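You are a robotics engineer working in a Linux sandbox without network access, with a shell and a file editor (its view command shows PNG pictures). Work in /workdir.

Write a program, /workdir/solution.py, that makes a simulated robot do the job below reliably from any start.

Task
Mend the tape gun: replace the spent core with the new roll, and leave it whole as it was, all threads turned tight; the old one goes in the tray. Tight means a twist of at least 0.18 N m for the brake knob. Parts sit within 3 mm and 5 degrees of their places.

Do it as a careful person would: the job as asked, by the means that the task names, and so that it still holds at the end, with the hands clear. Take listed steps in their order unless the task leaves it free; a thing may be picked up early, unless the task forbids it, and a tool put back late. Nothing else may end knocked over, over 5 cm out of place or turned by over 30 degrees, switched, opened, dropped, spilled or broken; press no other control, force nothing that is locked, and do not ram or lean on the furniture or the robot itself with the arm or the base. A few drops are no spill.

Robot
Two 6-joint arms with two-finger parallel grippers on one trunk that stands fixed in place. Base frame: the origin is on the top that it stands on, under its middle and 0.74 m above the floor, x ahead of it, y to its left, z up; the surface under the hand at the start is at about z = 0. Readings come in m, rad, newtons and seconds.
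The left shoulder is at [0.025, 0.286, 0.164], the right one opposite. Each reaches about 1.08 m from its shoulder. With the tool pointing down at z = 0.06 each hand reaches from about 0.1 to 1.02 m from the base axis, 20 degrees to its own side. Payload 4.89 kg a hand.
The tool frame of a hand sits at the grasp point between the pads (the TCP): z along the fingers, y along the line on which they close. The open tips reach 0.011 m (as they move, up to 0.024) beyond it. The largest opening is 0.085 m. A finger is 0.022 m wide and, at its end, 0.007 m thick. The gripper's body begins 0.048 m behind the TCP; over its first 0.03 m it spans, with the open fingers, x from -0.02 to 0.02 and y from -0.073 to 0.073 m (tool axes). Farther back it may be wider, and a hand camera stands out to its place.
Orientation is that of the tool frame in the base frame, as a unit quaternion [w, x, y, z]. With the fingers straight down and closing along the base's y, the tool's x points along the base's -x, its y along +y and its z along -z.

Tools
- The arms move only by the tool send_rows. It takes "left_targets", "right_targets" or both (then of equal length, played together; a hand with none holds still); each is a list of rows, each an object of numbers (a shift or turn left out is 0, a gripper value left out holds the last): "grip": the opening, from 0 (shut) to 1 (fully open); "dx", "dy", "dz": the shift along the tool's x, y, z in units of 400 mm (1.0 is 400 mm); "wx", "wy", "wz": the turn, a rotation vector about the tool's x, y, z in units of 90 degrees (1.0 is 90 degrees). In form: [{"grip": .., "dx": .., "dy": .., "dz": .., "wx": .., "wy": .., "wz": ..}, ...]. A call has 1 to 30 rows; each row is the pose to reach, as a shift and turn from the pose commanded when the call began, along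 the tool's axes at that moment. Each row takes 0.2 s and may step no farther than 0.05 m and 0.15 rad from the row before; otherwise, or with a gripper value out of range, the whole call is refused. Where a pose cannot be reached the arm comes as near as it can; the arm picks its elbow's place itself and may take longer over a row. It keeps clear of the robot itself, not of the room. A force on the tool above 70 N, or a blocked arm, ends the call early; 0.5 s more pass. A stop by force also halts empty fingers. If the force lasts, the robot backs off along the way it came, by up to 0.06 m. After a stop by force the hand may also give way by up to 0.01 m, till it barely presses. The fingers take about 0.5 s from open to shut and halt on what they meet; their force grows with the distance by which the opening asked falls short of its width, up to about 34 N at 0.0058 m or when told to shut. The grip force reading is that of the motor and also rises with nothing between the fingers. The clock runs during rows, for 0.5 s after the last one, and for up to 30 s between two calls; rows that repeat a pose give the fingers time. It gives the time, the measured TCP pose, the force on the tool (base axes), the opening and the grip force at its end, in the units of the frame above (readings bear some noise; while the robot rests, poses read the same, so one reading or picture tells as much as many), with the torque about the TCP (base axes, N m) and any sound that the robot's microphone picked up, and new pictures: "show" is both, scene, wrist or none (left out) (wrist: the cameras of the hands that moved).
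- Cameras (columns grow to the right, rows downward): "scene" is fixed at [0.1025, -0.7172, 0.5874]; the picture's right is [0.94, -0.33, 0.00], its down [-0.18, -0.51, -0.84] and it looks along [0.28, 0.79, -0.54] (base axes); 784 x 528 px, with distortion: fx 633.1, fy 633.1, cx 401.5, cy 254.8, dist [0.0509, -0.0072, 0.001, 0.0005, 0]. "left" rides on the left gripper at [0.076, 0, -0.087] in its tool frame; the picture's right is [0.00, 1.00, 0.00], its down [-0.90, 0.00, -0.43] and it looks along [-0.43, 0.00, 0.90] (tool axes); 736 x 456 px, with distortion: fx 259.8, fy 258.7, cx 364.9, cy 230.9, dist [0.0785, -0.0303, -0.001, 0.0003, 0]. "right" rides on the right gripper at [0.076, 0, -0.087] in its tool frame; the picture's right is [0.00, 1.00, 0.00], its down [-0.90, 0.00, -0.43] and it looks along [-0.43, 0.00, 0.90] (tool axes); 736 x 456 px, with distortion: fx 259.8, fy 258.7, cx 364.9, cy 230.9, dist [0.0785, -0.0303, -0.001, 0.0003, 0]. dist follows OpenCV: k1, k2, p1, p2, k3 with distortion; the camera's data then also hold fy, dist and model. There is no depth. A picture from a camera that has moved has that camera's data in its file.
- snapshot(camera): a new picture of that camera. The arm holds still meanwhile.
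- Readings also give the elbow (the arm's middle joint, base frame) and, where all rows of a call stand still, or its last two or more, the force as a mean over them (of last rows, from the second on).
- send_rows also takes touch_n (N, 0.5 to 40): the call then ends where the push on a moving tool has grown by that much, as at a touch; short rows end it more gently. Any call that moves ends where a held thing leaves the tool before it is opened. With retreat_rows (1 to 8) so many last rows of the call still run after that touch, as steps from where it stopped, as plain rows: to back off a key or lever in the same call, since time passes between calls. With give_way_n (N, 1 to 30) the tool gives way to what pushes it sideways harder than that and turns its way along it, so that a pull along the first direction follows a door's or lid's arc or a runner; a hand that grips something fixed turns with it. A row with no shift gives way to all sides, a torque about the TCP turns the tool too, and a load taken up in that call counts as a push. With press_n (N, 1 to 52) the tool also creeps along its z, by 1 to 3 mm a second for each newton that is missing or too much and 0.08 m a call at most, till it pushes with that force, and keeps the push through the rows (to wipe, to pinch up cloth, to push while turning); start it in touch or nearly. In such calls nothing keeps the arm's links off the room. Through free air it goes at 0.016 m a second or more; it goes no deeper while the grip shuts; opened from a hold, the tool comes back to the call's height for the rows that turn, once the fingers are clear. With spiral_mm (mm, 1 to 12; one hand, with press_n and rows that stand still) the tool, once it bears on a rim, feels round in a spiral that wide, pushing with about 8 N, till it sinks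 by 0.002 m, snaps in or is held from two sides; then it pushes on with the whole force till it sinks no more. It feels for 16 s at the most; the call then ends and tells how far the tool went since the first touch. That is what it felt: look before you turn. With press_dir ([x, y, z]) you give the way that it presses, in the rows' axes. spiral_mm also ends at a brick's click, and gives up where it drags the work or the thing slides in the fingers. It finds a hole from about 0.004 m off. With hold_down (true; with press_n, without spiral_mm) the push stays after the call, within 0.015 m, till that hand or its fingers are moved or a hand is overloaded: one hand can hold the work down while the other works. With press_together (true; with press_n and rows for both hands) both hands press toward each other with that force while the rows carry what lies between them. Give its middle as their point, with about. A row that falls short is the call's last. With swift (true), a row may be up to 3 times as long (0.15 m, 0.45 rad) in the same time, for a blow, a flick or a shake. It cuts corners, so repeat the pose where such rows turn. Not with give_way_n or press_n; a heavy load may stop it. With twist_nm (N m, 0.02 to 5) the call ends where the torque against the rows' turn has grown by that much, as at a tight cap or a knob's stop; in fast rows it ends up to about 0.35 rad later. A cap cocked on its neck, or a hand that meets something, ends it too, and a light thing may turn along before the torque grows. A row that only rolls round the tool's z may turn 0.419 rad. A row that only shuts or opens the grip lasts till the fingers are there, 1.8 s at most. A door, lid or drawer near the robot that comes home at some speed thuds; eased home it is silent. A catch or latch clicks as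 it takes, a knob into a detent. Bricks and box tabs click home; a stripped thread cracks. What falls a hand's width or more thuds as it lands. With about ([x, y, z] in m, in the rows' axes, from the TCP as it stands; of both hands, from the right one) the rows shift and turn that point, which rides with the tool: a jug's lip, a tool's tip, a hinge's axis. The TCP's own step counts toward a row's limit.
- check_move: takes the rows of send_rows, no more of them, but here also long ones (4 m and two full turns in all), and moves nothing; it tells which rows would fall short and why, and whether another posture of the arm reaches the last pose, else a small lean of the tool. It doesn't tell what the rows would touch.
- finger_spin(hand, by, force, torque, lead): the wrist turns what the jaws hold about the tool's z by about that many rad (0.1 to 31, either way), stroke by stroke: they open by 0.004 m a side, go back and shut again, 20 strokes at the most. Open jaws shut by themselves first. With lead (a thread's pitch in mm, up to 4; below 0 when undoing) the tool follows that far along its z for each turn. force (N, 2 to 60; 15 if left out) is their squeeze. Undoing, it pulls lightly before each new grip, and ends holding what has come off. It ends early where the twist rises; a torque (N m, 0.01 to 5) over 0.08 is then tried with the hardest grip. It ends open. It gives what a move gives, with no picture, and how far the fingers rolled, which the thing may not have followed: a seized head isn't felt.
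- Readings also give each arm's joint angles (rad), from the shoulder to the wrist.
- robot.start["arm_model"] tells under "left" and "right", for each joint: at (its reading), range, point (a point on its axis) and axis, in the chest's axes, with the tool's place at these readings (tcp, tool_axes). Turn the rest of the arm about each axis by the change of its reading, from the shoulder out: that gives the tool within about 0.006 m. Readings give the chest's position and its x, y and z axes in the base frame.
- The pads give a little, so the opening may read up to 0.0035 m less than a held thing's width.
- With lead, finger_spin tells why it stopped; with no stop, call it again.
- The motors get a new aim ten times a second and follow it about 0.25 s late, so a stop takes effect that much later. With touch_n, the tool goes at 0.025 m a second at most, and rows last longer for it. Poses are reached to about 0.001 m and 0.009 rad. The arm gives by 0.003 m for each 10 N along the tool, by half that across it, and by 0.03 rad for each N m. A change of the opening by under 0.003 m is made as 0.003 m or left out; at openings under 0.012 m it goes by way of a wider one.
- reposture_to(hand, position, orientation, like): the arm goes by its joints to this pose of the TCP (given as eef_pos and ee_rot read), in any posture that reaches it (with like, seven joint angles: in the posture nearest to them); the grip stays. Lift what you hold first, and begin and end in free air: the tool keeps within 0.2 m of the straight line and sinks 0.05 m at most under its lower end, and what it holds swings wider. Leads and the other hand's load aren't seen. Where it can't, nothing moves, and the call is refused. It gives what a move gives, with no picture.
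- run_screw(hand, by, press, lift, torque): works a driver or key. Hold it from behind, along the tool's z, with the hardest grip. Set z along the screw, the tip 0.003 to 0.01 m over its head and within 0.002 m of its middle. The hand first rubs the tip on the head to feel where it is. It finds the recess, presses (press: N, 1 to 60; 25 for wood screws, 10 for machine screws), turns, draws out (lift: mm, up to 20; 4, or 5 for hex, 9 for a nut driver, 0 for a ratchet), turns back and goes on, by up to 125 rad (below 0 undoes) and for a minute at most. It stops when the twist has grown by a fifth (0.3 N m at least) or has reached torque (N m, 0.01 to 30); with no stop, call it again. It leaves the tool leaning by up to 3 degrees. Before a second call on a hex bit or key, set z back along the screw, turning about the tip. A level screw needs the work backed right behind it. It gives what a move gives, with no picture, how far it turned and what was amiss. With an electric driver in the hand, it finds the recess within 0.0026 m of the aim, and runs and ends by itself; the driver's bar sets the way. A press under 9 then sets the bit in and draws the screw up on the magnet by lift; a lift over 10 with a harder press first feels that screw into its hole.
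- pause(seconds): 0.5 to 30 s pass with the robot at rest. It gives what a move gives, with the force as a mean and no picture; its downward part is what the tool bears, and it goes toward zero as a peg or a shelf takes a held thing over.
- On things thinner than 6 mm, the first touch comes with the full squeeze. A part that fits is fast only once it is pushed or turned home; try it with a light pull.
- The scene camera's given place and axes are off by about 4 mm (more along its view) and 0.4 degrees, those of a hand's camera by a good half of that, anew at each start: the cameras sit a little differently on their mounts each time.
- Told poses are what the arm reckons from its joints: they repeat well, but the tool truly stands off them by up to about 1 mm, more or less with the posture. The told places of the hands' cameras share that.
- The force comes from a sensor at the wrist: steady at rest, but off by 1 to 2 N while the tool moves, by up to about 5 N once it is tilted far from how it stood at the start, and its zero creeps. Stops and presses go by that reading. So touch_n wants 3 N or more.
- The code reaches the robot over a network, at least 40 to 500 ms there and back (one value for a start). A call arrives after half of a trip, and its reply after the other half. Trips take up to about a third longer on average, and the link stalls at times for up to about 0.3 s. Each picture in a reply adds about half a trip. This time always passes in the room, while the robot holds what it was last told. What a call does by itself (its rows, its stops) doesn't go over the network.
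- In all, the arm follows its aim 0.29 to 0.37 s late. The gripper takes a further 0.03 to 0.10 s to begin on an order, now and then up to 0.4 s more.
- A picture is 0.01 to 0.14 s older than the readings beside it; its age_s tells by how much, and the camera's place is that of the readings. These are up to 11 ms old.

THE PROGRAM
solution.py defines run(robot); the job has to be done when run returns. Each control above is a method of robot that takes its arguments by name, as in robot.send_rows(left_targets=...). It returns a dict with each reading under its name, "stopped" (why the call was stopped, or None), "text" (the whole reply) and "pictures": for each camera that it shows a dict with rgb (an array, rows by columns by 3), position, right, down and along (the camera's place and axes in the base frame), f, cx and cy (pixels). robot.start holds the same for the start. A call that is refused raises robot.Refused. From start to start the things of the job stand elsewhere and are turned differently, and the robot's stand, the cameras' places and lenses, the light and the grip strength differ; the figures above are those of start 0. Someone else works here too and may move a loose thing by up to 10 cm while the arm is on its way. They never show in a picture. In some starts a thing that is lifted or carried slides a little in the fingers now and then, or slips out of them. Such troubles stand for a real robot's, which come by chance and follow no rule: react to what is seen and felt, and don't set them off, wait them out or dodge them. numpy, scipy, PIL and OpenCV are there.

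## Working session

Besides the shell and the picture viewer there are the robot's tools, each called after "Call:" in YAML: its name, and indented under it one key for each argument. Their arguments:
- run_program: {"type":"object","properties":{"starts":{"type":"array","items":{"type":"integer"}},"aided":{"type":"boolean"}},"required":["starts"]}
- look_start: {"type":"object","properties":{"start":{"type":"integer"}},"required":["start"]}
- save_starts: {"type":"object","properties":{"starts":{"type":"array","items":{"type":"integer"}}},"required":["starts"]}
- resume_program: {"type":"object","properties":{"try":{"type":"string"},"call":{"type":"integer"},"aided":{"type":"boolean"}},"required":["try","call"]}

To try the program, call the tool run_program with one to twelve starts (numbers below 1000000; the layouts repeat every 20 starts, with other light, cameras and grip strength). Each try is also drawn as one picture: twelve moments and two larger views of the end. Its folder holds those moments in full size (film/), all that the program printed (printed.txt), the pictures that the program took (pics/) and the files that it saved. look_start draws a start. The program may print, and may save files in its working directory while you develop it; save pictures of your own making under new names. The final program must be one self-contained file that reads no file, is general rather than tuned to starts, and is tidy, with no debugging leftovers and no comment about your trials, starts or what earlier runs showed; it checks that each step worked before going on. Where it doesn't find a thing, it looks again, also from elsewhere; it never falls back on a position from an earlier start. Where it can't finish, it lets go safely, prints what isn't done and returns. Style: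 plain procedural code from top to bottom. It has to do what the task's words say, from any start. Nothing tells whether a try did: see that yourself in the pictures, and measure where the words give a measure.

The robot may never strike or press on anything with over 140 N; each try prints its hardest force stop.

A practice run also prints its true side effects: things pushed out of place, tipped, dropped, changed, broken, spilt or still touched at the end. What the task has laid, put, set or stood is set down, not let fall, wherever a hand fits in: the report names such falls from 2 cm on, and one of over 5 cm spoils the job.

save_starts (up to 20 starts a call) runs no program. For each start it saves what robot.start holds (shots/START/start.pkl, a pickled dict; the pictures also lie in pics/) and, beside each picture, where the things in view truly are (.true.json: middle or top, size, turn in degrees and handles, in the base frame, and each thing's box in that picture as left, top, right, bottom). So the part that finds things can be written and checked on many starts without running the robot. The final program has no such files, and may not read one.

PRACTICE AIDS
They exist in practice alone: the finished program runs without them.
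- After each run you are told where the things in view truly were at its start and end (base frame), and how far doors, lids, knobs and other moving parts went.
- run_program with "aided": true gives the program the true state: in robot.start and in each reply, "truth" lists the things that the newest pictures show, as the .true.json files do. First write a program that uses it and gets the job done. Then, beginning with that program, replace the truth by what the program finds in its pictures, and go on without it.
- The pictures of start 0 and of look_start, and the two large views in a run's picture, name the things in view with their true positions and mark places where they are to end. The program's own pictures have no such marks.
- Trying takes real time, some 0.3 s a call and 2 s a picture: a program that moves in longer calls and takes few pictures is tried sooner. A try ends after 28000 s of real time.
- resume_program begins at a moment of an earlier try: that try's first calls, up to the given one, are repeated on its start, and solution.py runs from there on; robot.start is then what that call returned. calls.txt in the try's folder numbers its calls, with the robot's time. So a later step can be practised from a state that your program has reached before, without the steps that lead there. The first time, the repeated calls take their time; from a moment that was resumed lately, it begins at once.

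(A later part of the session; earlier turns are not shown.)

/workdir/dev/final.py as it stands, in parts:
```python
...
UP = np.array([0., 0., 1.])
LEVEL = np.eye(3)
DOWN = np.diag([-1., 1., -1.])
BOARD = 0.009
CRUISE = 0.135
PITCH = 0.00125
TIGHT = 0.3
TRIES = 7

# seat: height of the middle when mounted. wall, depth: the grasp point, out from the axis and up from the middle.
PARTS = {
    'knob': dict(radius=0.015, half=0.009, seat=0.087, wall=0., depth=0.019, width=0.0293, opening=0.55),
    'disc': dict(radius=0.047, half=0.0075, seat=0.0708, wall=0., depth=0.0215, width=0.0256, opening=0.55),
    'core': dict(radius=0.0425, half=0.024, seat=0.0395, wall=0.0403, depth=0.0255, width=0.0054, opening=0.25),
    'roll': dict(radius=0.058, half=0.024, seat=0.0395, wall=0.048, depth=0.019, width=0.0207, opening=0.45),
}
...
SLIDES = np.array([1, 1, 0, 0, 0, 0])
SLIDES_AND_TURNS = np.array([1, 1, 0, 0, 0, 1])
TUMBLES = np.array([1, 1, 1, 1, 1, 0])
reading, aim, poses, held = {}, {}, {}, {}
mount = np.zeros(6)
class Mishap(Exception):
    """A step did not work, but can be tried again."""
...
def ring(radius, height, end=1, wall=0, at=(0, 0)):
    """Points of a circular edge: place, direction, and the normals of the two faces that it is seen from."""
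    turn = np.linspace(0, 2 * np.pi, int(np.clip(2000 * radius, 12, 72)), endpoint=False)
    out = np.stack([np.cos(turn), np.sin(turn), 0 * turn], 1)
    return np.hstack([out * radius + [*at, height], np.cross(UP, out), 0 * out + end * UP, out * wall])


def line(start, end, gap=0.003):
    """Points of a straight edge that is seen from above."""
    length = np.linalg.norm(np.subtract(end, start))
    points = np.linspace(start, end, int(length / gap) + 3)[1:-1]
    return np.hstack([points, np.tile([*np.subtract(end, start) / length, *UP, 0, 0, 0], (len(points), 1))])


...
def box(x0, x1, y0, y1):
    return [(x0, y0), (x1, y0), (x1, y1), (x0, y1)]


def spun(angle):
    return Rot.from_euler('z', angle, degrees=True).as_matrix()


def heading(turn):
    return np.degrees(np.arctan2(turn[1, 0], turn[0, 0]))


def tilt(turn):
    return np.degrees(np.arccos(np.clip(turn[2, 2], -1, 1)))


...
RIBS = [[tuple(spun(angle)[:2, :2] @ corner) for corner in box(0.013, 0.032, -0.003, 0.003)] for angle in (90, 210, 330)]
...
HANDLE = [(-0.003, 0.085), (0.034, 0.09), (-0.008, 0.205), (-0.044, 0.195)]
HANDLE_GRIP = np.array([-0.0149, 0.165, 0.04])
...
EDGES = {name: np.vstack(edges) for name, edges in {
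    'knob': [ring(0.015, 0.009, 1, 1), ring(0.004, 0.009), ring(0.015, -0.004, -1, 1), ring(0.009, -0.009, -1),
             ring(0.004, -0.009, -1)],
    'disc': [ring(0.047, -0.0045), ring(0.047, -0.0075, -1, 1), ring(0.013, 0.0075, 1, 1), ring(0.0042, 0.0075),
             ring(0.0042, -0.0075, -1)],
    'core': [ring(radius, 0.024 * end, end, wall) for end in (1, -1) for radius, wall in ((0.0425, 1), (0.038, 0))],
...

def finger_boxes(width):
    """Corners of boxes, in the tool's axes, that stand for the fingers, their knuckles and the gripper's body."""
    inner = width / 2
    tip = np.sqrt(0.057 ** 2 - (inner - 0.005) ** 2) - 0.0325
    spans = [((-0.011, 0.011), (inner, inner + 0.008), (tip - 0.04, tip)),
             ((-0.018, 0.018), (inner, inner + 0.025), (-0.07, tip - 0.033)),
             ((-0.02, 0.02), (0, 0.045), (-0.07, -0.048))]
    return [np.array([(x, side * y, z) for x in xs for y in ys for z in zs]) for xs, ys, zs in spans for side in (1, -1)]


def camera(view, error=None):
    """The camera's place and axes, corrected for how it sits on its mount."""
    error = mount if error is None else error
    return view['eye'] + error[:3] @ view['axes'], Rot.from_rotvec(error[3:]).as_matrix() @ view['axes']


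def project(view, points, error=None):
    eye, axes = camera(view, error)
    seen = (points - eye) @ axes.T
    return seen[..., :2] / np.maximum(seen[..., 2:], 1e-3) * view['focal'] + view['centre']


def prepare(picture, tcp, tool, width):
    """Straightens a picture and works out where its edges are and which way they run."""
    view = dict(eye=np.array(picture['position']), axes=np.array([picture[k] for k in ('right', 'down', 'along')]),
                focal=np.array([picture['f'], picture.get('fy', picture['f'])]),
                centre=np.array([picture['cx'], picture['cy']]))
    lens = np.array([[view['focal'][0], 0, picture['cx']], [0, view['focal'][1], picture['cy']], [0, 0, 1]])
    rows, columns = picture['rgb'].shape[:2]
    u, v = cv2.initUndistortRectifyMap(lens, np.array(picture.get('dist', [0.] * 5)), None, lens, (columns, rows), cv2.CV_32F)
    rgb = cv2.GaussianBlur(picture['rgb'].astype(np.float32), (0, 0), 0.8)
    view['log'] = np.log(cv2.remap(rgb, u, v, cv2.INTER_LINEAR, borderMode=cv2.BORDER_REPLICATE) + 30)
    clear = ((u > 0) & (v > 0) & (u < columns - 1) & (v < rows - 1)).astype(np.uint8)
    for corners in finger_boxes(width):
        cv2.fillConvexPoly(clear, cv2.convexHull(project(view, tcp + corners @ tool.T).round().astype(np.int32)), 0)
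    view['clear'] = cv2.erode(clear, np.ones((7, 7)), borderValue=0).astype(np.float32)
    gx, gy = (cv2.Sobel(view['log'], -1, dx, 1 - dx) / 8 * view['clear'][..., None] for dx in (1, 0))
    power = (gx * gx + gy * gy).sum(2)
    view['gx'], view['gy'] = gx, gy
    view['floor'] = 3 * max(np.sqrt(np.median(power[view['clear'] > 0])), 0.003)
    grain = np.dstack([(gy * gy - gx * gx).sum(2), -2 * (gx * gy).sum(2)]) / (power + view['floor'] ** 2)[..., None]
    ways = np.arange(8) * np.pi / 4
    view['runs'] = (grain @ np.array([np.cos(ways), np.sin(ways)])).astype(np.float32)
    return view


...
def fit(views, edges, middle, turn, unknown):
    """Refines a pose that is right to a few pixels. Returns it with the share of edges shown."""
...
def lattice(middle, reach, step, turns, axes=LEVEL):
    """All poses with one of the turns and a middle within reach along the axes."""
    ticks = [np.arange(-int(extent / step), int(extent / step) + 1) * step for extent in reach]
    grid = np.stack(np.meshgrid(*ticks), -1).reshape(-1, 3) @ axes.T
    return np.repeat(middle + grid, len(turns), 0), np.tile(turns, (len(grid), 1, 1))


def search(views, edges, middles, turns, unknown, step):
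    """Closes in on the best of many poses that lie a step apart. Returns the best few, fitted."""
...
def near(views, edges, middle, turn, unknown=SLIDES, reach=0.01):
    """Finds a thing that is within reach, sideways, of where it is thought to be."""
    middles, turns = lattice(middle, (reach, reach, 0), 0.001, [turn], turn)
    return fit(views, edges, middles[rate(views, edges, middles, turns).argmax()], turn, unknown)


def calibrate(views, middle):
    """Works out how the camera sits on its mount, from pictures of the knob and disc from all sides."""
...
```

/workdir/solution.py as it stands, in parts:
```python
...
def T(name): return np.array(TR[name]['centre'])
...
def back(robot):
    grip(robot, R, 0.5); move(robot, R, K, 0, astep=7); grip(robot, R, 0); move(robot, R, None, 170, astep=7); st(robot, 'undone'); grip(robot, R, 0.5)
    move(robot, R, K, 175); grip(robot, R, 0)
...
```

```bash
cd /workdir/dev; python - <<'EOF'
s=open('final.py').read()
s=s.replace("wall=0.0403, depth=0.0255,","wall=0.0403, depth=0.034,").replace("wall=0.048, depth=0.019, width=0.0207, opening=0.45","wall=0.048, depth=0.03, width=0.0207, opening=0.4")
a=s.index('def finger_boxes'); b=s.index('def camera(')
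s=s[:a]+'''def gripper_boxes(width):
    """The extents, in the tool's axes, of boxes that stand for the fingers, their knuckles and the gripper's body."""
    inner = width / 2
    tip = np.sqrt(0.057 ** 2 - (inner - 0.005) ** 2) - 0.0325
    spans = np.array([[(-0.011, 0.011), (inner, inner + 0.008), (tip - 0.04, tip)],
                      [(-0.018, 0.018), (inner, inner + 0.016), (-0.07, tip - 0.033)],
                      [(-0.018, 0.018), (inner, inner + 0.03), (-0.07, tip - 0.044)],
                      [(-0.02, 0.02), (0, 0.05), (-0.07, -0.048)]])
    return [*spans, *spans * [[1], [-1], [1]]]


def filled(spans, gap=1.):
    """Points that fill a box; with a wide gap, its corners."""
    ticks = [np.linspace(low, high, int(abs(high - low) / gap) + 2) for low, high in spans]
    return np.stack(np.meshgrid(*ticks), -1).reshape(-1, 3)


'''+s[b:]
s=s.replace('''    for corners in finger_boxes(width):
        cv2.fillConvexPoly(clear, cv2.convexHull(project(view, tcp + corners @ tool.T).round().astype(np.int32)), 0)''','''    for spans in gripper_boxes(width):
        cv2.fillConvexPoly(clear, cv2.convexHull(project(view, tcp + filled(spans) @ tool.T).astype(np.int32)), 0)''')
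s=s.replace("TRIES = 7\n","TRIES = 7\nSEEN = 0.5\n")
s+='''

# ---------------------------------------------------------------- the hands

def orientation(angles):
    """The tool's axes for a yaw and a lean (about x and y) away from straight down."""
    return Rot.from_rotvec(np.radians([*angles[1:], 0])).as_matrix() @ spun(angles[0]) @ DOWN


def lean_to(axis):
    """The lean that tips the vertical over into an axis."""
    side = np.cross(UP, axis)[:2]
    return np.degrees(np.arctan2(np.linalg.norm(side), axis[2])) * side / (np.linalg.norm(side) + 1e-9)


def pitched(yaw, pitch):
    return np.array([yaw, *spun(yaw)[:2, 1] * pitch])


def tool_pose(hand='right'):
    w, x, y, z = reading[hand + '_ee_rot']
    return np.array(reading[hand + '_eef_pos'], float), Rot.from_quat([x, y, z, w]).as_matrix()


def measured(hand='right'):
    """The hand's place and angles. The joints tell which way round the wrist is wound."""
    place, tool = tool_pose(hand)
    lean = lean_to(-tool[:, 2])
    yaw = heading(DOWN @ orientation([0, *lean]).T @ tool @ DOWN)
    joints = reading[hand + '_joint angles']
    wound = np.degrees(joints[0] - joints[6]) * (1 if hand == 'right' else -1)
    return np.r_[place, yaw + 360 * round((wound - yaw) / 360), lean]


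def move(robot, place=None, angles=None, hand='right', grip=None, hold=0, step=0.035, **options):
    """Moves a hand in a straight line. Returns whether a touch or twist that was asked for stopped it."""
    start, goal = aim[hand], aim[hand].copy()
    goal[:3] = start[:3] if place is None else place
    goal[3:] = start[3:] if angles is None else angles
    way = goal - start
    only_rolls = np.linalg.norm(way[:3]) < 0.0015 and not way[4:].any()
    count = int(max(np.linalg.norm(way[:3]) / step, np.linalg.norm(way[3:]) / (20 if only_rolls else 7.5))) + 1
    if count + hold > 30:
        return (move(robot, *np.split(start + way / 2, 2), hand, grip, 0, step, **options)
                or move(robot, *np.split(goal, 2), hand, grip, hold, step, **options))
    axes, rows = orientation(start[3:]), []
    for share in np.minimum(np.arange(1, count + hold + 1) / count, 1):
        turn = Rot.from_matrix(axes.T @ orientation(start[3:] + share * way[3:])).as_rotvec()
        row = dict(zip(('dx', 'dy', 'dz', 'wx', 'wy', 'wz'), np.r_[share * way[:3] @ axes / 0.4, turn / (np.pi / 2)].tolist()))
        rows.append(row if grip is None else dict(row, grip=grip))
    reading.update(robot.send_rows(**{hand + '_targets': rows}, **options))
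    miss = measured(hand) - goal
    short = 'press_n' not in options and (np.linalg.norm(miss[:3]) > 0.008 or np.linalg.norm(miss[3:]) > 5)
    aim[hand] = measured(hand) if reading['stopped'] or short or 'press_n' in options else goal
    if held:
        part, (tcp, tool) = held['part'], tool_pose()
        poses[part] = tcp + tool @ held['middle'], tool @ held['turn']
        if 'left the tool' in str(reading['stopped']) or reading['right_grip_width'] < 0.002:
            held.clear()
            raise Mishap(f'the {part} slipped out of the fingers')
    if (reading['stopped'] and not options) or (short and not reading['stopped']):
        raise Mishap(f'the {hand} hand did not get through')
    return bool(reading['stopped'])


def rise(robot, by, **options):
    return move(robot, aim['right'][:3] + by * UP, **options)


def align(robot, place, angles):
    """Moves through free air and takes out what error is left."""
    move(robot, place, angles, hold=1)
    miss = measured() - aim['right']
    if np.linalg.norm(miss[:3]) > 0.0006 or np.linalg.norm(miss[3:]) > 0.5:
        aim['right'] = measured()
        move(robot, place, angles, hold=1)


def look(robot):
    reading.update(robot.snapshot(camera='right'))
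    return prepare(reading['pictures']['right'], *tool_pose(), reading['right_grip_width'])


# ---------------------------------------------------------------- room to move

def cells(points):
    """Columns and rows of the height map, which has 2 mm cells."""
    return np.clip((points[..., :2] + [0, 0.7]) / 0.002, 0, [449, 699]).astype(np.int32)


def relief(without=None):
    """A height map of all that has been found, save for one part."""
    blocks = {
        'gun': [(0.016, box(-0.025, 0.11, 0, 0.09)), (0.016, ring(0.045, 0)[:, :2]), (0.062, ring(0.013, 0)[:, :2]),
                (0.0915, ring(0.004, 0)[:, :2]), (0.067, box(-0.01, 0.1, 0.076, 0.092)),
                (0.071, box(0.078, 0.121, -0.01, 0.08)), (0.042, HANDLE), *[(0.059, np.multiply(rib, 1.1)) for rib in RIBS]],
        'tray': [(0.039, box(*sorted((x, 0.96 * x)), -0.07, 0.07)) for x in (-0.075, 0.075)]
                + [(0.039, box(-0.075, 0.075, *sorted((y, 0.96 * y)))) for y in (-0.07, 0.07)],
        'leaflet': [(BOARD + 1.4 * (x + 0.005), box(x, 0.195, -0.21, 0.21)) for x in np.arange(0, 0.19, 0.005)],
    }
    ground = np.full((700, 450), BOARD, np.float32)
    for name, (middle, turn) in poses.items():
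        if name in blocks:
            shapes = [(height, middle[:2] + corners @ turn[:2, :2].T) for height, corners in blocks[name]]
        else:
            points = middle + EDGES[name][:, :3] @ turn.T
            shapes = [] if name == without else [(points[:, 2].max(), points)]
        for height, points in shapes:
            ground = np.maximum(ground, cv2.fillConvexPoly(0 * ground, cv2.convexHull(cells(points)), float(height)))
    return cv2.dilate(ground, np.ones((3, 3)))


def hand_points(width):
    """Points, in the tool's axes, that fill the gripper, its wrist and its camera."""
    behind = [((-0.04, 0.04), (-0.04, 0.04), (-0.16, -0.075)), ((0.04, 0.1), (-0.03, 0.03), (-0.12, -0.072))]
    return np.vstack([filled(spans, 0.006) for spans in gripper_boxes(width)] + [filled(spans, 0.012) for spans in behind])


def sunk(ground, points, place, angles):
    """How deep points that ride with the tool would be in the height map."""
    points = place + points @ orientation(angles).T
    column, row = cells(points).T
    return ground[row, column] - points[:, 2]


def roomiest(part, choices, wanted):
    """Of the tool's poses, the one that leaves the open hand room and is nearest to the wanted yaw."""
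    ground, hand = relief(part), hand_points(0.085 * PARTS[part]['opening'])
    return min(choices, key=lambda choice: np.maximum(sunk(ground, hand, *choice) + 0.002, 0).sum()
               + 1e-4 * abs(choice[1][0] - wanted))


def travel(robot, place, angles, grip=None):
    """Goes up, across and down to a place, just clear of what lies between."""
    start, goal = aim['right'], np.r_[place, angles]
    points = hand_points(reading['right_grip_width'] if grip is None else 0.085 * grip)
    if held:
        spec = PARTS[held['part']]
        body = filled([(-spec['radius'], spec['radius'])] * 2 + [(-spec['half'], spec['half'])], 0.005)
        points = np.vstack([points, held['middle'] + body[np.hypot(*body.T[:2]) <= spec['radius']] @ held['turn'].T])
    ground = relief(held.get('part'))
    height = 0.012 + max(sunk(ground, points, between[:3] * [1, 1, 0], between[3:]).max()
                         for between in np.linspace(start, goal, 40))
    height = height if held else max(height, CRUISE)
    if start[2] < height - 0.002:
        move(robot, [*start[:2], height], step=0.015 if held else 0.035)
    move(robot, [*place[:2], max(height, place[2])], angles, grip=grip, hold=1)
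    if place[2] < height:
        move(robot, place, hold=1)


def free_spot(part):
    """A place on the board near the spindle that is clear, out of the left hand's way and off the other parts' paths."""
    hub, turn = poses['gun']
    radius = PARTS[part]['radius']
    spots = lattice(hub * [1, 1, 0], (0.22, 0.26, 0), 0.005, [LEVEL])[0]
    room = cv2.distanceTransform((relief(part) < BOARD + 0.002).astype(np.uint8), cv2.DIST_L2, 5) * 0.002
    column, row = cells(spots).T
    ways = (spots - hub)[:, :2]
    cost = np.linalg.norm(ways, axis=1) + 10 * np.maximum(radius + 0.025 - room[row, column], 0)
    cost += 3 * np.maximum(0.19 - np.linalg.norm((spots - hub - turn @ HANDLE_GRIP)[:, :2], axis=1), 0)
    cost += 3 * np.maximum(ways @ turn[:2, 0], 0)
    for other in set(PARTS) & set(poses) - {part}:
        there = np.broadcast_to((poses[other][0] - hub)[:2], ways.shape)
        if np.linalg.norm(there[0]) > 0.02:
            for point, path in ((there, ways), (ways, there)):
                share = np.clip((point * path).sum(1) / ((path * path).sum(1) + 1e-9), 0, 1)[:, None]
                cost += np.maximum(radius + PARTS[other]['radius'] - np.linalg.norm(point - share * path, axis=1), 0)
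    return spots[cost.argmin()]


# ---------------------------------------------------------------- finding things

def overview(robot, places, height):
    """Pictures from high up, with the camera looking nearly straight down."""
    views = []
    for place in places:
        travel(robot, [*place, height], pitched(0, 20), grip=1)
        views.append(look(robot))
    return views


def look_round(robot, middle, yaws):
    """Close pictures of a place, with the camera on different sides of it."""
    views = []
    for yaw in sorted(yaws, key=lambda yaw: yaw * (1 if aim['right'][3] < np.mean(yaws) else -1)):
        travel(robot, [*middle[:2], max(CRUISE, middle[2] + 0.04)], [yaw, 0, 0], grip=None if views else 0.8)
        views.append(look(robot))
    return views


def spot_on_board(views, name, edges, height, headings):
    """Searches pictures from high up for a thing that stands on the board. Returns whether it is there."""
    turns = [spun(angle) for angle in headings]
    unknown, step = (SLIDES_AND_TURNS, 0.012) if len(turns) > 1 else (SLIDES, 0.006)
    *pose, shown = search(views, edges, *lattice([0.42, 0, height], (0.28, 0.56, 0), step, turns), unknown, step)[0]
    if shown > SEEN:
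        poses[name] = tuple(pose)
    return shown > SEEN


def survey(robot):
    """Finds the gun, the new roll, the tray and the leaflet, and calibrates the camera on the gun."""
    wanted = [('gun', EDGES['gun with knob'], 0, range(0, 360, 8)), ('tray', EDGES['tray'], 0, range(0, 180, 10)),
              ('roll', EDGES['roll'], BOARD + PARTS['roll']['half'], [0])]
    for places in ([(0.43, -0.18), (0.43, 0.12)], [(0.46, 0.25), (0.36, 0), (0.46, -0.3)], [(0.5, -0.1), (0.36, -0.25), (0.36, 0.15)]):
        views = overview(robot, places, 0.35)
        wanted = [thing for thing in wanted if not spot_on_board(views, *thing)]
        if not wanted:
            break
    else:
        raise Mishap(f'the {wanted[0][0]} was not found')
    hub, turn = poses['gun']
    close = look_round(robot, hub, (-90, 0, 90, 170))
    hub, _, shown = calibrate(close, hub)
    if shown < SEEN:
        mount[:] = 0
        raise Mishap('the knob and disc were not made out from close by')
    poses['gun'] = near(close, EDGES['gun with knob'], hub, turn, SLIDES_AND_TURNS, 0.002)[:2]
    for part in ('knob', 'disc', 'core'):
        poses[part] = seat(part), LEVEL
    beyond = lattice(hub + [0.18, 0, 0], (0.12, 0.25, 0), 0.012, [spun(angle) for angle in range(-30, 31, 4)])
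    *pose, shown = search(views + close, EDGES['leaflet'], *beyond, SLIDES_AND_TURNS, 0.012)[0]
    if shown > SEEN / 2:
        poses['leaflet'] = tuple(pose)


def find_stand(robot, name, edges):
    """Measures where the gun or the tray stands now. Returns the close pictures."""
    for places in ([(0.43, -0.15), (0.43, 0.15)], [(0.46, 0.25), (0.36, 0), (0.46, -0.3)], None):
        views = look_round(robot, poses[name][0], (0, 80))
        turns = [poses[name][1] @ spun(angle) for angle in range(-12, 13, 2)]
        *pose, shown = search(views, edges, *lattice(poses[name][0], (0.02, 0.02, 0), 0.004, turns), SLIDES_AND_TURNS, 0.004)[0]
        if shown > 0.8 * SEEN:
            poses[name] = tuple(pose)
            return views
        if places:
            spot_on_board(overview(robot, places, 0.35), name, edges, 0, range(0, 360, 8))
    raise Mishap(f'the {name} was not found')


def seat(part):
    return poses['gun'][0] + PARTS[part]['seat'] * UP


def measure(views, part, middle, turn):
    """Fits a part's pose and, where it stands level on the board or on its seat, takes that as given."""
    middle, turn, shown = fit(views, EDGES[part], middle, turn, TUMBLES)
    if PARTS[part]['wall'] and turn[2, 2] < 0:
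        turn = turn @ DOWN
    for height in (BOARD + PARTS[part]['half'], PARTS[part]['seat']):
        if abs(middle[2] - height) < 0.0025 and tilt(turn) < (8 if part == 'knob' else 2.5):
            return fit(views, EDGES[part], np.array([*middle[:2], height]), LEVEL, SLIDES)
    return middle, turn, shown


def hunt(robot, part, centre, reach):
    """Searches a piece of the board for a part that may lie any way up. Returns whether it is there."""
    places = [centre[:2] + shift for shift in ((-0.1, 0), (-0.02, -0.09), (0.03, 0), (-0.02, 0.09))]
    views = overview(robot, np.clip(places, (0.25, -0.5), (0.5, 0.4)), 0.22)
    step = 0.005 if part == 'knob' else 0.01
    spread = np.arange(0.5, 60 if part == 'knob' else 300)
    heights, rounds = 1 - 2 * spread / len(spread), 2.4 * spread
    axes = np.stack([np.cos(rounds) * np.sqrt(1 - heights ** 2), np.sin(rounds) * np.sqrt(1 - heights ** 2), heights], 1)
    turns = [orientation([0, *lean_to(axis)]) @ DOWN for axis in axes if axis[2] > 0 or not PARTS[part]['wall']]
    middles, turns = lattice([*centre[:2], 0.06], (reach, reach, 0.051), step, turns)
    *pose, shown = search(views, EDGES[part], middles, turns, TUMBLES, step)[0]
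    if shown > SEEN:
        poses[part] = tuple(pose)
    return shown > SEEN


def find(robot, part, views=None):
    """Measures where a part is now: first where it should be, then round about, then all over the board."""
    last = poses[part][0]
    for centre in [last, *[poses['gun'][0] + [x, y, 0] for y in (0, -0.22, 0.22, -0.4) for x in (-0.14, 0.02)], None]:
        middle, turn = poses[part]
        views = views or look_round(robot, middle, (0, 80))
        *pose, shown = measure(views, part, *near(views, EDGES[part], middle, turn, reach=0.012)[:2])
        if shown > SEEN:
            poses[part] = tuple(pose)
            return
        views = None
        if centre is not None:
            hunt(robot, part, centre, 0.13)
    raise Mishap(f'the {part} was not found')


def on_spindle(part):
    middle, turn = poses[part]
    return np.linalg.norm((middle - seat(part))[:2]) < 0.004 and tilt(turn) < 12


def seated(part):
    middle, turn = poses[part]
    return on_spindle(part) and abs(middle[2] - seat(part)[2]) < 0.0025 and tilt(turn) < 4


def laid_out(part):
    """Whether a part stands upright on the board, clear of the gun's hub."""
    middle, turn = poses[part]
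    return (tilt(turn) < 4 and middle[2] < BOARD + PARTS[part]['half'] + 0.003
            and np.linalg.norm((middle - seat(part))[:2]) > PARTS[part]['radius'] + 0.065)


# ---------------------------------------------------------------- picking and placing

def yaws_round(wanted):
    return [yaw for yaw in wanted + np.arange(-360, 361, 10) if -95 < yaw < 165]


def wanted_yaw():
    """The yaw at which one finger goes between two ribs of the hub, on the side away from the handle."""
    return (heading(poses['gun'][1]) + 95) % 360 - 95


def shut(robot, part):
    move(robot, grip=0)
    if abs(reading['right_grip_width'] - PARTS[part]['width']) > 0.0035:
        raise Mishap(f'the fingers did not get hold of the {part}')


def let_go(robot, part):
    held.clear()
    move(robot, grip=float(np.clip((reading['right_grip_width'] + 0.012) / 0.085, 0, 1)))
    aim['right'] = measured()


def take_hold(part):
    place, tool = tool_pose()
    middle, turn = poses[part]
    held.update(part=part, middle=(middle - place) @ tool * [1, 0, 1] + [0, held['side'], 0], turn=DOWN)


def pick(robot, part):
    """Grasps a part along its axis: the knob and the disc by the middle, the core and the roll by the wall."""
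    spec = PARTS[part]
    middle, turn = poses[part]
    lean = lean_to(turn[:, 2] * np.sign(turn[2, 2]))
    choices = [(middle - orientation([yaw, *lean]) @ [0, side * spec['wall'], spec['depth']], [yaw, *lean])
               for side in (1, -1) for yaw in yaws_round(wanted_yaw()) if side > 0 or not laid_out(part)]
    place, angles = roomiest(part, choices, wanted_yaw())
    tool = orientation(angles)
    offset = (middle - place) @ tool
    travel(robot, place - 0.035 * tool[:, 2], angles, grip=spec['opening'])
    now, _, shown = near([look(robot)], EDGES[part], middle, turn, reach=0.006)
    if shown < 0.8 * SEEN:
        raise Mishap(f'the {part} is no longer where it was')
    place = place + (now - middle) * (0.5 if np.linalg.norm(now - middle) < 0.002 else 1)
    align(robot, place - 0.035 * tool[:, 2], angles)
    move(robot, place, touch_n=5)
    short = (place - tool_pose()[0]) @ tool[:, 2]
    if short > 0.006:
        raise Mishap(f'the fingers met something on the way to the {part}')
    shut(robot, part)
    held.update(part=part, middle=offset + [0, 0, short], turn=tool.T @ turn)


def has_slid(robot):
    """Looks at how the held part sits in the fingers now."""
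    part, (place, tool) = held['part'], tool_pose()
    middle, turn = place + tool @ held['middle'], tool @ DOWN
    turns = [turn @ Rot.from_euler('y', angle, degrees=True).as_matrix() for angle in range(-30, 31, 3)]
    now, turned, shown = search([look(robot)], EDGES[part], *lattice(middle, (0.014, 0, 0.014), 0.002, turns, turn),
                                np.array([1, 0.3, 1, 0, 1, 0]), 0.002)[0]
    shift = (now - middle) @ tool
    slid = (abs(shift @ [0.8, 0, 0.6]) > 0.0022 or np.linalg.norm(shift) > 0.0055
            or tilt(turn.T @ turned) > (10 if part == 'knob' else 3.5))
    if slid and shown > SEEN:
        held.update(middle=(now - place) @ tool, turn=tool.T @ turned)
    return slid


def bring(robot, middle, above, wanted):
    """Carries the held part, level, to so far above a place. Returns the tool's pose for that place."""
    axis = held['turn'][:, 2] * -np.sign(held['turn'][2, 2])
    leans = [[yaw, *-lean_to(orientation([yaw, 0, 0]) @ axis)] for yaw in yaws_round(wanted)]
    place, angles = roomiest(held['part'], [(middle - orientation(angles) @ held['middle'], angles) for angles in leans], wanted)
    travel(robot, place + above * UP, angles)
    return place, angles


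def set_down(robot, spot):
    """Lowers the held part until it stands at a spot, and lets go."""
    part = held['part']
    place, _ = bring(robot, spot + PARTS[part]['half'] * UP, 0.018, aim['right'][3])
    if not move(robot, place - 0.012 * UP, touch_n=4):
        raise Mishap(f'nothing took the weight of the {part}')
    let_go(robot, part)
    rise(robot, 0.035)


def hold_gun(robot):
    """The left hand takes the gun by its handle."""
    if aim['left'][2] > 0.06:
        hub, turn = poses['gun']
        place, yaw = hub + turn @ HANDLE_GRIP, (heading(turn) - 69 + 90) % 180 - 90
        move(robot, place + [0, 0.12, 0.18], [yaw, 0, 0], 'left', grip=0.75)
        move(robot, place + spun(yaw) @ [-0.02, 0, 0.08], pitched(yaw, -12), 'left')
        stopped = move(robot, place, hand='left', touch_n=6)
        move(robot, hand='left', grip=0.75 if stopped else 0)
        if not 0.025 < reading['left_grip_width'] < 0.048:
            raise Mishap('the left hand did not get hold of the gun')


def free_gun(robot):
    """The left hand lets go and withdraws to the side."""
    if aim['left'][1] < 0.5:
        move(robot, hand='left', grip=0.75)
        move(robot, [aim['left'][0] - 0.02, aim['left'][1], max(aim['left'][2], 0.16)], hand='left')
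        move(robot, [0.36, 0.62, 0.34], [0, 0, 0], 'left')


# ---------------------------------------------------------------- the steps of the job

def pull_holds(robot, by):
    """Lifts the gripped knob a little and tells whether the thread holds it back."""
    rise(robot, by, hold=4)
    return reading['right_wrist_force'][2] < held['rest'] - 1.4


def unscrew(robot):
    """Turns the knob off its thread, stroke by stroke, and ends holding it."""
    hold_gun(robot)
    find(robot, 'knob')
    middle = poses['knob'][0].copy()
    travel(robot, middle + 0.045 * UP, [-105, 0, 0], grip=0.5)
    rest = reading['right_wrist_force'][2]
    for _ in range(14):
        place = middle + PARTS['knob']['depth'] * UP
        align(robot, [*place[:2], aim['right'][2]], [-105, 0, 0])
        if move(robot, place, touch_n=8):
            raise Mishap('the fingers met something on the way to the knob')
        shut(robot, 'knob')
        move(robot, place + PITCH * 0.8 * UP, [183, *aim['right'][4:]])
        middle[2] = min(middle[2] + PITCH * 0.8, seat('knob')[2] + 0.0075)
        poses['knob'] = middle.copy(), LEVEL
        if middle[2] > seat('knob')[2] + 0.0045:
            held.update(part='knob', middle=PARTS['knob']['depth'] * UP, turn=DOWN, rest=rest)
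            if not pull_holds(robot, 0.003) and not pull_holds(robot, 0.004):
                return
            move(robot, middle + PARTS['knob']['depth'] * UP)
        let_go(robot, 'knob')
        move(robot, angles=[-105, *aim['right'][4:]])
    raise Mishap('the knob does not come off')


def lay_out(robot, part):
    """Leaves a part standing upright on the board, taking it off the gun if it is there."""
    find(robot, part)
    if not laid_out(part):
        if part == 'knob' and on_spindle(part):
            unscrew(robot)
        else:
            free_gun(robot)
            pick(robot, part)
        set_down(robot, free_spot(part) + BOARD * UP)
        free_gun(robot)
        find(robot, part)
        if not laid_out(part):
            raise Mishap(f'the {part} does not stand upright on the board')


def in_tray():
    middle, turn = poses['tray']
    offset = (poses['core'][0] - middle) @ turn
    return (np.abs(offset[:2]) < 0.032).all() and offset[2] < 0.041 and tilt(poses['core'][1]) < 5


def discard_core(robot):
    """Stands the spent core in the tray."""
    find_stand(robot, 'tray', EDGES['tray'])
    find(robot, 'core')
    pick(robot, 'core')
    set_down(robot, poses['tray'][0] + 0.013 * UP)
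    find(robot, 'core', find_stand(robot, 'tray', EDGES['tray']))
    if not in_tray():
        raise Mishap('the core does not stand in the tray')


def slip_on(robot, part, rim):
    """Lowers the held part over the spindle, feeling for the way where it bears on a rim so far above its seat."""
    place, angles = bring(robot, seat(part), rim + 0.008, wanted_yaw())
    if has_slid(robot):
        place, angles = bring(robot, seat(part), rim + 0.008, wanted_yaw())
    align(robot, place + (rim + 0.008) * UP, angles)
    move(robot, place - 0.006 * UP, touch_n=5)
    if tool_pose()[0][2] > place[2] + 0.006:
        move(robot, hold=3, press_n=6, spiral_mm=5)
        move(robot, [*aim['right'][:2], place[2] - 0.006], touch_n=5)
    if tool_pose()[0][2] > place[2] + 0.008:
        raise Mishap(f'the {part} does not go on')
    let_go(robot, part)
    rise(robot, 0.035)


def put_on(robot, part, before, after, rim):
    """Seats the roll or the disc on the gun, which looks as named before and after."""
    lay_out(robot, part)
    find_stand(robot, 'gun', EDGES[before])
    pick(robot, part)
    slip_on(robot, part, rim)
    find(robot, part, find_stand(robot, 'gun', EDGES[after]))
    if not seated(part):
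        raise Mishap(f'the {part} does not sit in its place')


def start_knob(robot):
    """Fetches the knob and sets it on the tip of the spindle."""
    lay_out(robot, 'knob')
    hold_gun(robot)
    find_stand(robot, 'gun', EDGES['gun with disc'])
    pick(robot, 'knob')
    place = seat('knob') + held['middle'][2] * UP
    travel(robot, place + 0.019 * UP, [183, 0, 0])
    if has_slid(robot):
        raise Mishap('the knob slid in the fingers')
    align(robot, place + 0.019 * UP, [183, 0, 0])
    move(robot, place + 0.003 * UP, touch_n=4)
    if tool_pose()[0][2] > place[2] + 0.009:
        move(robot, hold=3, press_n=5, spiral_mm=4)
    if tool_pose()[0][2] > place[2] + 0.011:
        raise Mishap('the knob does not go on the spindle')
    move(robot, angles=[-105, *aim['right'][4:]], press_n=4, twist_nm=0.12)
    let_go(robot, 'knob')


def screw_on(robot):
    """Screws the knob down until it bears on the disc, then tightens it."""
    if on_spindle('knob'):
        hold_gun(robot)
        find(robot, 'knob')
    if not on_spindle('knob'):
        start_knob(robot)
        find(robot, 'knob')
    if not on_spindle('knob'):
        raise Mishap('the knob is not on the spindle')
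    middle = poses['knob'][0].copy()
    travel(robot, middle + 0.04 * UP, [183, 0, 0], grip=0.5)
    for _ in range(12):
        align(robot, [*middle[:2], aim['right'][2]], [183, 0, 0])
        move(robot, middle + PARTS['knob']['depth'] * UP, touch_n=8)
        shut(robot, 'knob')
        bears = move(robot, angles=[-105, *aim['right'][4:]], press_n=3, twist_nm=0.12)
        let_go(robot, 'knob')
        if bears:
            break
        middle[2] = max(middle[2] - PITCH * 0.8, seat('knob')[2])
        move(robot, angles=[183, *aim['right'][4:]])
    else:
        raise Mishap('the knob does not come to bear')
    align(robot, [*middle[:2], seat('knob')[2] + PARTS['knob']['depth']], [110, 0, 0])
    reading.update(robot.finger_spin(hand='right', by=6., force=20, torque=TIGHT, lead=1000 * PITCH))
    aim['right'] = measured()
    tight = 'torque asked for' in reading['text']
    poses['knob'] = np.array([*middle[:2], seat('knob')[2]]), LEVEL
    find(robot, 'knob')
    if not (tight and seated('knob')):
        raise Mishap('the knob is not tight on its seat')
    free_gun(robot)


def back_off(robot):
    """Puts down what the right hand holds, and takes both hands away from the work."""
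    if held:
        try:
            set_down(robot, free_spot(held['part']) + BOARD * UP)
        except Mishap as mishap:
            print(f'While putting a part down, {mishap}.')
    held.clear()
    aim['right'] = measured()
    move(robot, grip=float(np.clip((reading['right_grip_width'] + 0.012) / 0.085, 0, 1)))
    move(robot, [*aim['right'][:2], max(aim['right'][2], 0.22)])
    free_gun(robot)


def run(robot):
    reading.update(robot.start)
    aim.update(left=measured('left'), right=measured('right'))
    for hand in aim:
        move(robot, [*aim[hand][:2], 0.38], hand=hand)
    free_gun(robot)
    steps = [('find the things', survey),
             ('take the knob off', lay_out, 'knob'),
             ('take the disc off', lay_out, 'disc'),
             ('put the spent core in the tray', discard_core),
             ('put the new roll on', put_on, 'roll', 'gun bare', 'gun with core', 0.048),
             ('put the disc back', put_on, 'disc', 'gun with core', 'gun with disc', 0.029),
             ('screw the knob back tight', screw_on)]
    failures = 0
    while steps and failures < TRIES:
        name, step, *details = steps[0]
        try:
            if failures:
                back_off(robot)
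            step(robot, *details)
            steps, failures = steps[1:], 0
        except (Mishap, robot.Refused) as mishap:
            print(f'Trying to {name}: {mishap}.')
            failures += 1
    try:
        back_off(robot)
    except (Mishap, robot.Refused) as mishap:
        print(f'While withdrawing: {mishap}.')
    print('Not done: ' + '; '.join(step[0] for step in steps) + '.' if steps else 'The tape gun is reloaded.')
'''
a=s.index('def take_hold'); b=s.index('def pick(')
s=s[:a]+s[b:]
open('final.py','w').write(s)
EOF
cat > harness.py <<'EOF'


# ======== development harness (not part of the program)
import json, time, traceback
np.set_printoptions(precision=4, suppress=True, linewidth=200)
_N = {'call': 0, 'pic': 0, 'depth': 0}; _TR = {}
def _log(*a):
    with open('log.txt', 'a') as f: print(' ' * _N['depth'] + ' '.join(str(x) for x in a), file=f)
def _f(x, k=1000, d=1): return '[' + ' '.join(f'{v * k:.{d}f}' for v in np.ravel(x)) + ']'
_NAME = {'knob': 'brake knob', 'disc': 'keeper disc', 'core': 'spent core', 'roll': 'new roll', 'gun': 'green tape gun', 'tray': 'tray'}
def _tr(p):
    t = _TR.get(_NAME.get(p))
    return f"TRUE {_f(t['centre'], d=0)} y{t['yaw']:.0f} t{t['tilt']}" if t else ''
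class _Spy:
    def __init__(self, robot): self.robot = robot; self.start = robot.start; self.Refused = robot.Refused
    def __getattr__(self, name):
        def call(**kw):
            r = getattr(self.robot, name)(**kw); _N['call'] += 1
            if name == 'check_move': return r
            reading.update(r)
            for t in r.get('truth') or []: _TR[t['name']] = t
            if name == 'snapshot':
                pic = r['pictures'][kw['camera']]; _N['pic'] += 1; n = f"v{_N['pic']:03d}"
                cv2.imwrite(n + '.png', pic['rgb'][..., ::-1])
                d = {k: (v.tolist() if hasattr(v, 'tolist') else v) for k, v in pic.items() if k != 'rgb'}
                d.update(tcp=tool_pose()[0].tolist(), tool=tool_pose()[1].tolist(), width=r['right_grip_width'], truth=r.get('truth'), mount=mount.tolist(),
                         poses={k: [v[0].tolist(), v[1].tolist()] for k, v in poses.items()})
                json.dump(d, open(n + '.json', 'w')); _log(f'. #{_N["call"]} snap {n}')
                return r
            h = 'left' if 'left_targets' in kw else 'right'; m = measured(h)
            opts = {k: v for k, v in kw.items() if 'targets' not in k}
            extra = ' | '.join(l for l in r['text'].split('\n') if not l.startswith(('left_', 'right_', 'chest', 'clock', 'left joints', 'right joints')))
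            _log(f". #{_N['call']} {r['clock']:.0f}s {h[0]} {_f(m[:3])} {_f(m[3:], 1)} F{_f(r[h + '_wrist_force'], 1)} T{_f(r[h + '_wrist_torque'], 1, 2)} w{r[h + '_grip_width'] * 1000:.1f}", opts or '', extra[:260].replace('the force on the tool changed by as much as was asked', 'TOUCH'))
            return r
        return call
def _wrap(name, after=None):
    f = globals()[name]
    def g(*a, **k):
        tag = name + '(' + ','.join(x for x in a if isinstance(x, str)) + ')'
        if not after: _log('>', tag); _N['depth'] += 1
        t = time.process_time()
        try: r = f(*a, **k)
        finally:
            if not after: _N['depth'] -= 1
        if after: _log('=', tag, after(r, *a), f'{time.process_time() - t:.1f}cpu' if time.process_time() - t > 1.5 else '')
        return r
    globals()[name] = g
def _p(r): return f'{_f(r[0])} h{heading(r[1]):.1f} t{tilt(r[1]):.1f}' + (f' q{r[2]:.2f}' if len(r) > 2 else '')
def _which(e): return next((k for k, v in EDGES.items() if v is e), '?')
for _n in 'survey unscrew lay_out discard_core slip_on put_on start_knob screw_on back_off pick set_down hunt turn_over'.split():
    if _n in globals(): _wrap(_n)
_wrap('search', lambda r, v, e, *a: f'{_which(e)} {_p(r[0])} {_tr(_which(e).split()[0])}')
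_wrap('near', lambda r, v, e, *a: f'{_which(e)} {_p(r)}')
_wrap('measure', lambda r, v, p, *a: f'{_p(r)} {_tr(p)}')
_wrap('calibrate', lambda r, *a: f'{_p(r)} {_f(mount)} {_tr("knob")}')
_wrap('has_slid', lambda r, *a: f'{r} expected {_p(poses[held["part"]])}')
_wrap('free_spot', lambda r, *a: _f(r))
_print = print
def print(*a, **k):
    if not k: _log('!!', *a)
    _print(*a, **k)
_run = run
def run(robot):
    try: _run(_Spy(robot))
    except Exception: _log(traceback.format_exc()); _print(traceback.format_exc()[-700:])
EOF
cat > build.sh <<'EOF'
#!/bin/bash
cd /workdir/dev; cat final.py harness.py "$@" > ../solution.py; python -c "import sys; sys.path.insert(0,'/workdir'); import solution" && echo built
EOF
chmod +x build.sh; ./build.sh; wc -l final.py
```

```text
built
896 final.py
```

Call:
run_program:
  starts: [100,101,102]
  aided: true

```text
start 100: the program ran to its end; ended at 10 s after 7 calls; force stops 0; side effects: none; picture: runs/011_start100/film.png
truly, at the start (base frame, m): new roll middle [0.256, -0.267, 0.033], turned 105.0 degrees; keeper disc middle [0.407, -0.03, 0.071], turned 80.0 degrees; brake knob middle [0.407, -0.03, 0.087], turned 80.0 degrees; spent core middle [0.407, -0.03, 0.04], turned 80.0 degrees; reload scrap top [0.352, 0.24, 0.013], turned -90.0 degrees; leaflet middle [0.603, -0.05, 0.142], turned -90.0 degrees; tray middle [0.352, 0.24, 0.024], turned -90.0 degrees; green tape gun middle [0.335, 0.021, 0.05], turned 80.0 degrees; tape gun kit board middle [0.432, -0.05, 0.005], turned -90.0 degrees
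truly, at the end (base frame, m): new roll middle [0.256, -0.267, 0.033], turned 105.0 degrees; keeper disc middle [0.407, -0.03, 0.071], turned 80.0 degrees; brake knob middle [0.407, -0.03, 0.087], turned 80.0 degrees; spent core middle [0.407, -0.03, 0.04], turned 80.0 degrees; reload scrap top [0.352, 0.24, 0.013], turned -90.0 degrees; leaflet middle [0.603, -0.05, 0.142], turned -90.0 degrees; tape gun kit board middle [0.432, -0.05, 0.005], turned -90.0 degrees; green tape gun middle [0.335, 0.021, 0.05], turned 80.0 degrees
938, in g
    try: r = f(*a, **k)
             ~^^^^^^^^^
  File "solution.py", line 504, in survey
    views = overview(robot, places, 0.35)
  File "solution.py", line 476, in overview
    views.append(look(robot))
                 ~~~~^^^^^^^
  File "solution.py", line 377, in look
    reading.update(robot.snapshot(camera='right'))
                   ~~~~~~~~~~~~~~^^^^^^^^^^^^^^^^
  File "solution.py", line 922, in call
    d.update(tcp=tool_pose()[0].tolist(), tool=tool_pose()[1].tolist(), width=r['right_grip_width'], truth=r.get('truth'), mount=mount.tolist(),
                                                                              ~^^^^^^^^^^^^^^^^^^^^
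KeyError: 'right_grip_width'

start 101: the program ran to its end; ended at 11 s after 7 calls; force stops 0; side effects: none; picture: runs/011_start101/film.png
truly, at the start (base frame, m): new roll middle [0.399, -0.337, 0.033], turned 24.0 degrees; keeper disc middle [0.407, 0.02, 0.071], turned 80.0 degrees; brake knob middle [0.407, 0.02, 0.087], turned 80.0 degrees; spent core middle [0.407, 0.02, 0.04], turned 80.0 degrees; reload scrap top [0.352, 0.29, 0.013], turned -90.0 degrees; tray middle [0.352, 0.29, 0.024], turned -90.0 degrees; leaflet middle [0.603, 0.0, 0.142], turned -90.0 degrees; green tape gun middle [0.335, 0.071, 0.05], turned 80.0 degrees; tape gun kit board middle [0.432, 0.0, 0.005], turned -90.0 degrees
truly, at the end (base frame, m): new roll middle [0.399, -0.337, 0.033], turned 24.0 degrees; keeper disc middle [0.407, 0.02, 0.071], turned 80.0 degrees; brake knob middle [0.407, 0.02, 0.087], turned 80.0 degrees; spent core middle [0.407, 0.02, 0.04], turned 80.0 degrees; reload scrap top [0.352, 0.29, 0.013], turned -90.0 degrees; leaflet middle [0.603, 0.0, 0.142], turned -90.0 degrees; tape gun kit board middle [0.432, 0.0, 0.005], turned -90.0 degrees; green tape gun middle [0.335, 0.071, 0.05], turned 80.0 degrees
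938, in g
    try: r = f(*a, **k)
             ~^^^^^^^^^
  File "solution.py", line 504, in survey
    views = overview(robot, places, 0.35)
  File "solution.py", line 476, in overview
    views.append(look(robot))
                 ~~~~^^^^^^^
  File "solution.py", line 377, in look
    reading.update(robot.snapshot(camera='right'))
                   ~~~~~~~~~~~~~~^^^^^^^^^^^^^^^^
  File "solution.py", line 922, in call
    d.update(tcp=tool_pose()[0].tolist(), tool=tool_pose()[1].tolist(), width=r['right_grip_width'], truth=r.get('truth'), mount=mount.tolist(),
                                                                              ~^^^^^^^^^^^^^^^^^^^^
KeyError: 'right_grip_width'

start 102: the program ran to its end; ended at 12 s after 7 calls; force stops 0; side effects: none; picture: runs/011_start102/film.png
truly, at the start (base frame, m): new roll middle [0.307, -0.195, 0.033], turned -44.0 degrees; keeper disc middle [0.407, 0.02, 0.071], turned 80.0 degrees; brake knob middle [0.407, 0.02, 0.087], turned 80.0 degrees; spent core middle [0.407, 0.02, 0.04], turned 80.0 degrees; reload scrap top [0.352, 0.29, 0.013], turned -90.0 degrees; leaflet middle [0.603, 0.0, 0.142], turned -90.0 degrees; tape gun kit board middle [0.432, 0.0, 0.005], turned -90.0 degrees; tray middle [0.352, 0.29, 0.024], turned -90.0 degrees; green tape gun middle [0.335, 0.071, 0.05], turned 80.0 degrees
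truly, at the end (base frame, m): new roll middle [0.307, -0.195, 0.033], turned -44.0 degrees; keeper disc middle [0.407, 0.02, 0.071], turned 80.0 degrees; brake knob middle [0.407, 0.02, 0.087], turned 80.0 degrees; spent core middle [0.407, 0.02, 0.04], turned 80.0 degrees; reload scrap top [0.352, 0.29, 0.013], turned -90.0 degrees; leaflet middle [0.603, 0.0, 0.142], turned -90.0 degrees; tape gun kit board middle [0.432, 0.0, 0.005], turned -90.0 degrees; green tape gun middle [0.335, 0.071, 0.05], turned 80.0 degrees
938, in g
    try: r = f(*a, **k)
             ~^^^^^^^^^
  File "solution.py", line 504, in survey
    views = overview(robot, places, 0.35)
  File "solution.py", line 476, in overview
    views.append(look(robot))
                 ~~~~^^^^^^^
  File "solution.py", line 377, in look
    reading.update(robot.snapshot(camera='right'))
                   ~~~~~~~~~~~~~~^^^^^^^^^^^^^^^^
  File "solution.py", line 922, in call
    d.update(tcp=tool_pose()[0].tolist(), tool=tool_pose()[1].tolist(), width=r['right_grip_width'], truth=r.get('truth'), mount=mount.tolist(),
                                                                              ~^^^^^^^^^^^^^^^^^^^^
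KeyError: 'right_grip_width'
```

```bash
cd /workdir/dev; sed -i "s/width=r\['right_grip_width'\], truth/width=reading['right_grip_width'], truth/; s/_print(traceback.format_exc()\[-700:\])/_print('CRASH', traceback.format_exc()[-200:])/" harness.py; ./build.sh
```

```text
built
```

Call:
run_program:
  starts: [100,101]
  aided: true

```text
start 100: the program ran to its end; ended at 496 s after 302 calls; force stops 0; side effects: none; picture: runs/012_start100/film.png
truly, at the start (base frame, m): new roll middle [0.256, -0.267, 0.033], turned 105.0 degrees; keeper disc middle [0.407, -0.03, 0.071], turned 80.0 degrees; brake knob middle [0.407, -0.03, 0.087], turned 80.0 degrees; spent core middle [0.407, -0.03, 0.04], turned 80.0 degrees; reload scrap top [0.352, 0.24, 0.013], turned -90.0 degrees; leaflet middle [0.603, -0.05, 0.142], turned -90.0 degrees; tray middle [0.352, 0.24, 0.024], turned -90.0 degrees; green tape gun middle [0.335, 0.021, 0.05], turned 80.0 degrees; tape gun kit board middle [0.432, -0.05, 0.005], turned -90.0 degrees
truly, at the end (base frame, m): new roll middle [0.411, -0.029, 0.04], turned 115.0 degrees; keeper disc middle [0.412, -0.03, 0.071], turned 82.0 degrees; brake knob middle [0.411, -0.03, 0.087], turned -90.0 degrees; spent core middle [0.355, 0.24, 0.037], turned 80.0 degrees; reload scrap top [0.352, 0.24, 0.013], turned -90.0 degrees; green tape gun middle [0.337, 0.019, 0.05], turned 82.0 degrees; tape gun kit board middle [0.432, -0.05, 0.005], turned -90.0 degrees; leaflet middle [0.603, -0.05, 0.142], turned -90.0 degrees; tray middle [0.352, 0.24, 0.024], turned -90.0 degrees
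The tape gun is reloaded.

start 101: the program ran to its end; ended at 562 s after 301 calls; force stops 0; side effects: none; picture: runs/012_start101/film.png
truly, at the start (base frame, m): new roll middle [0.399, -0.337, 0.033], turned 24.0 degrees; keeper disc middle [0.407, 0.02, 0.071], turned 80.0 degrees; brake knob middle [0.407, 0.02, 0.087], turned 80.0 degrees; spent core middle [0.407, 0.02, 0.04], turned 80.0 degrees; reload scrap top [0.352, 0.29, 0.013], turned -90.0 degrees; tray middle [0.352, 0.29, 0.024], turned -90.0 degrees; leaflet middle [0.603, 0.0, 0.142], turned -90.0 degrees; green tape gun middle [0.335, 0.071, 0.05], turned 80.0 degrees; tape gun kit board middle [0.432, 0.0, 0.005], turned -90.0 degrees
truly, at the end (base frame, m): new roll middle [0.405, 0.023, 0.04], turned 14.0 degrees; keeper disc middle [0.405, 0.022, 0.071], turned 82.0 degrees; brake knob middle [0.405, 0.023, 0.087], turned -84.0 degrees; spent core middle [0.353, 0.291, 0.037], turned 80.0 degrees; reload scrap top [0.352, 0.29, 0.013], turned -90.0 degrees; green tape gun middle [0.332, 0.072, 0.05], turned 81.0 degrees; tape gun kit board middle [0.432, 0.0, 0.005], turned -90.0 degrees; leaflet middle [0.603, 0.0, 0.142], turned -90.0 degrees; tray middle [0.352, 0.29, 0.024], turned -90.0 degrees
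The tape gun is reloaded.
```

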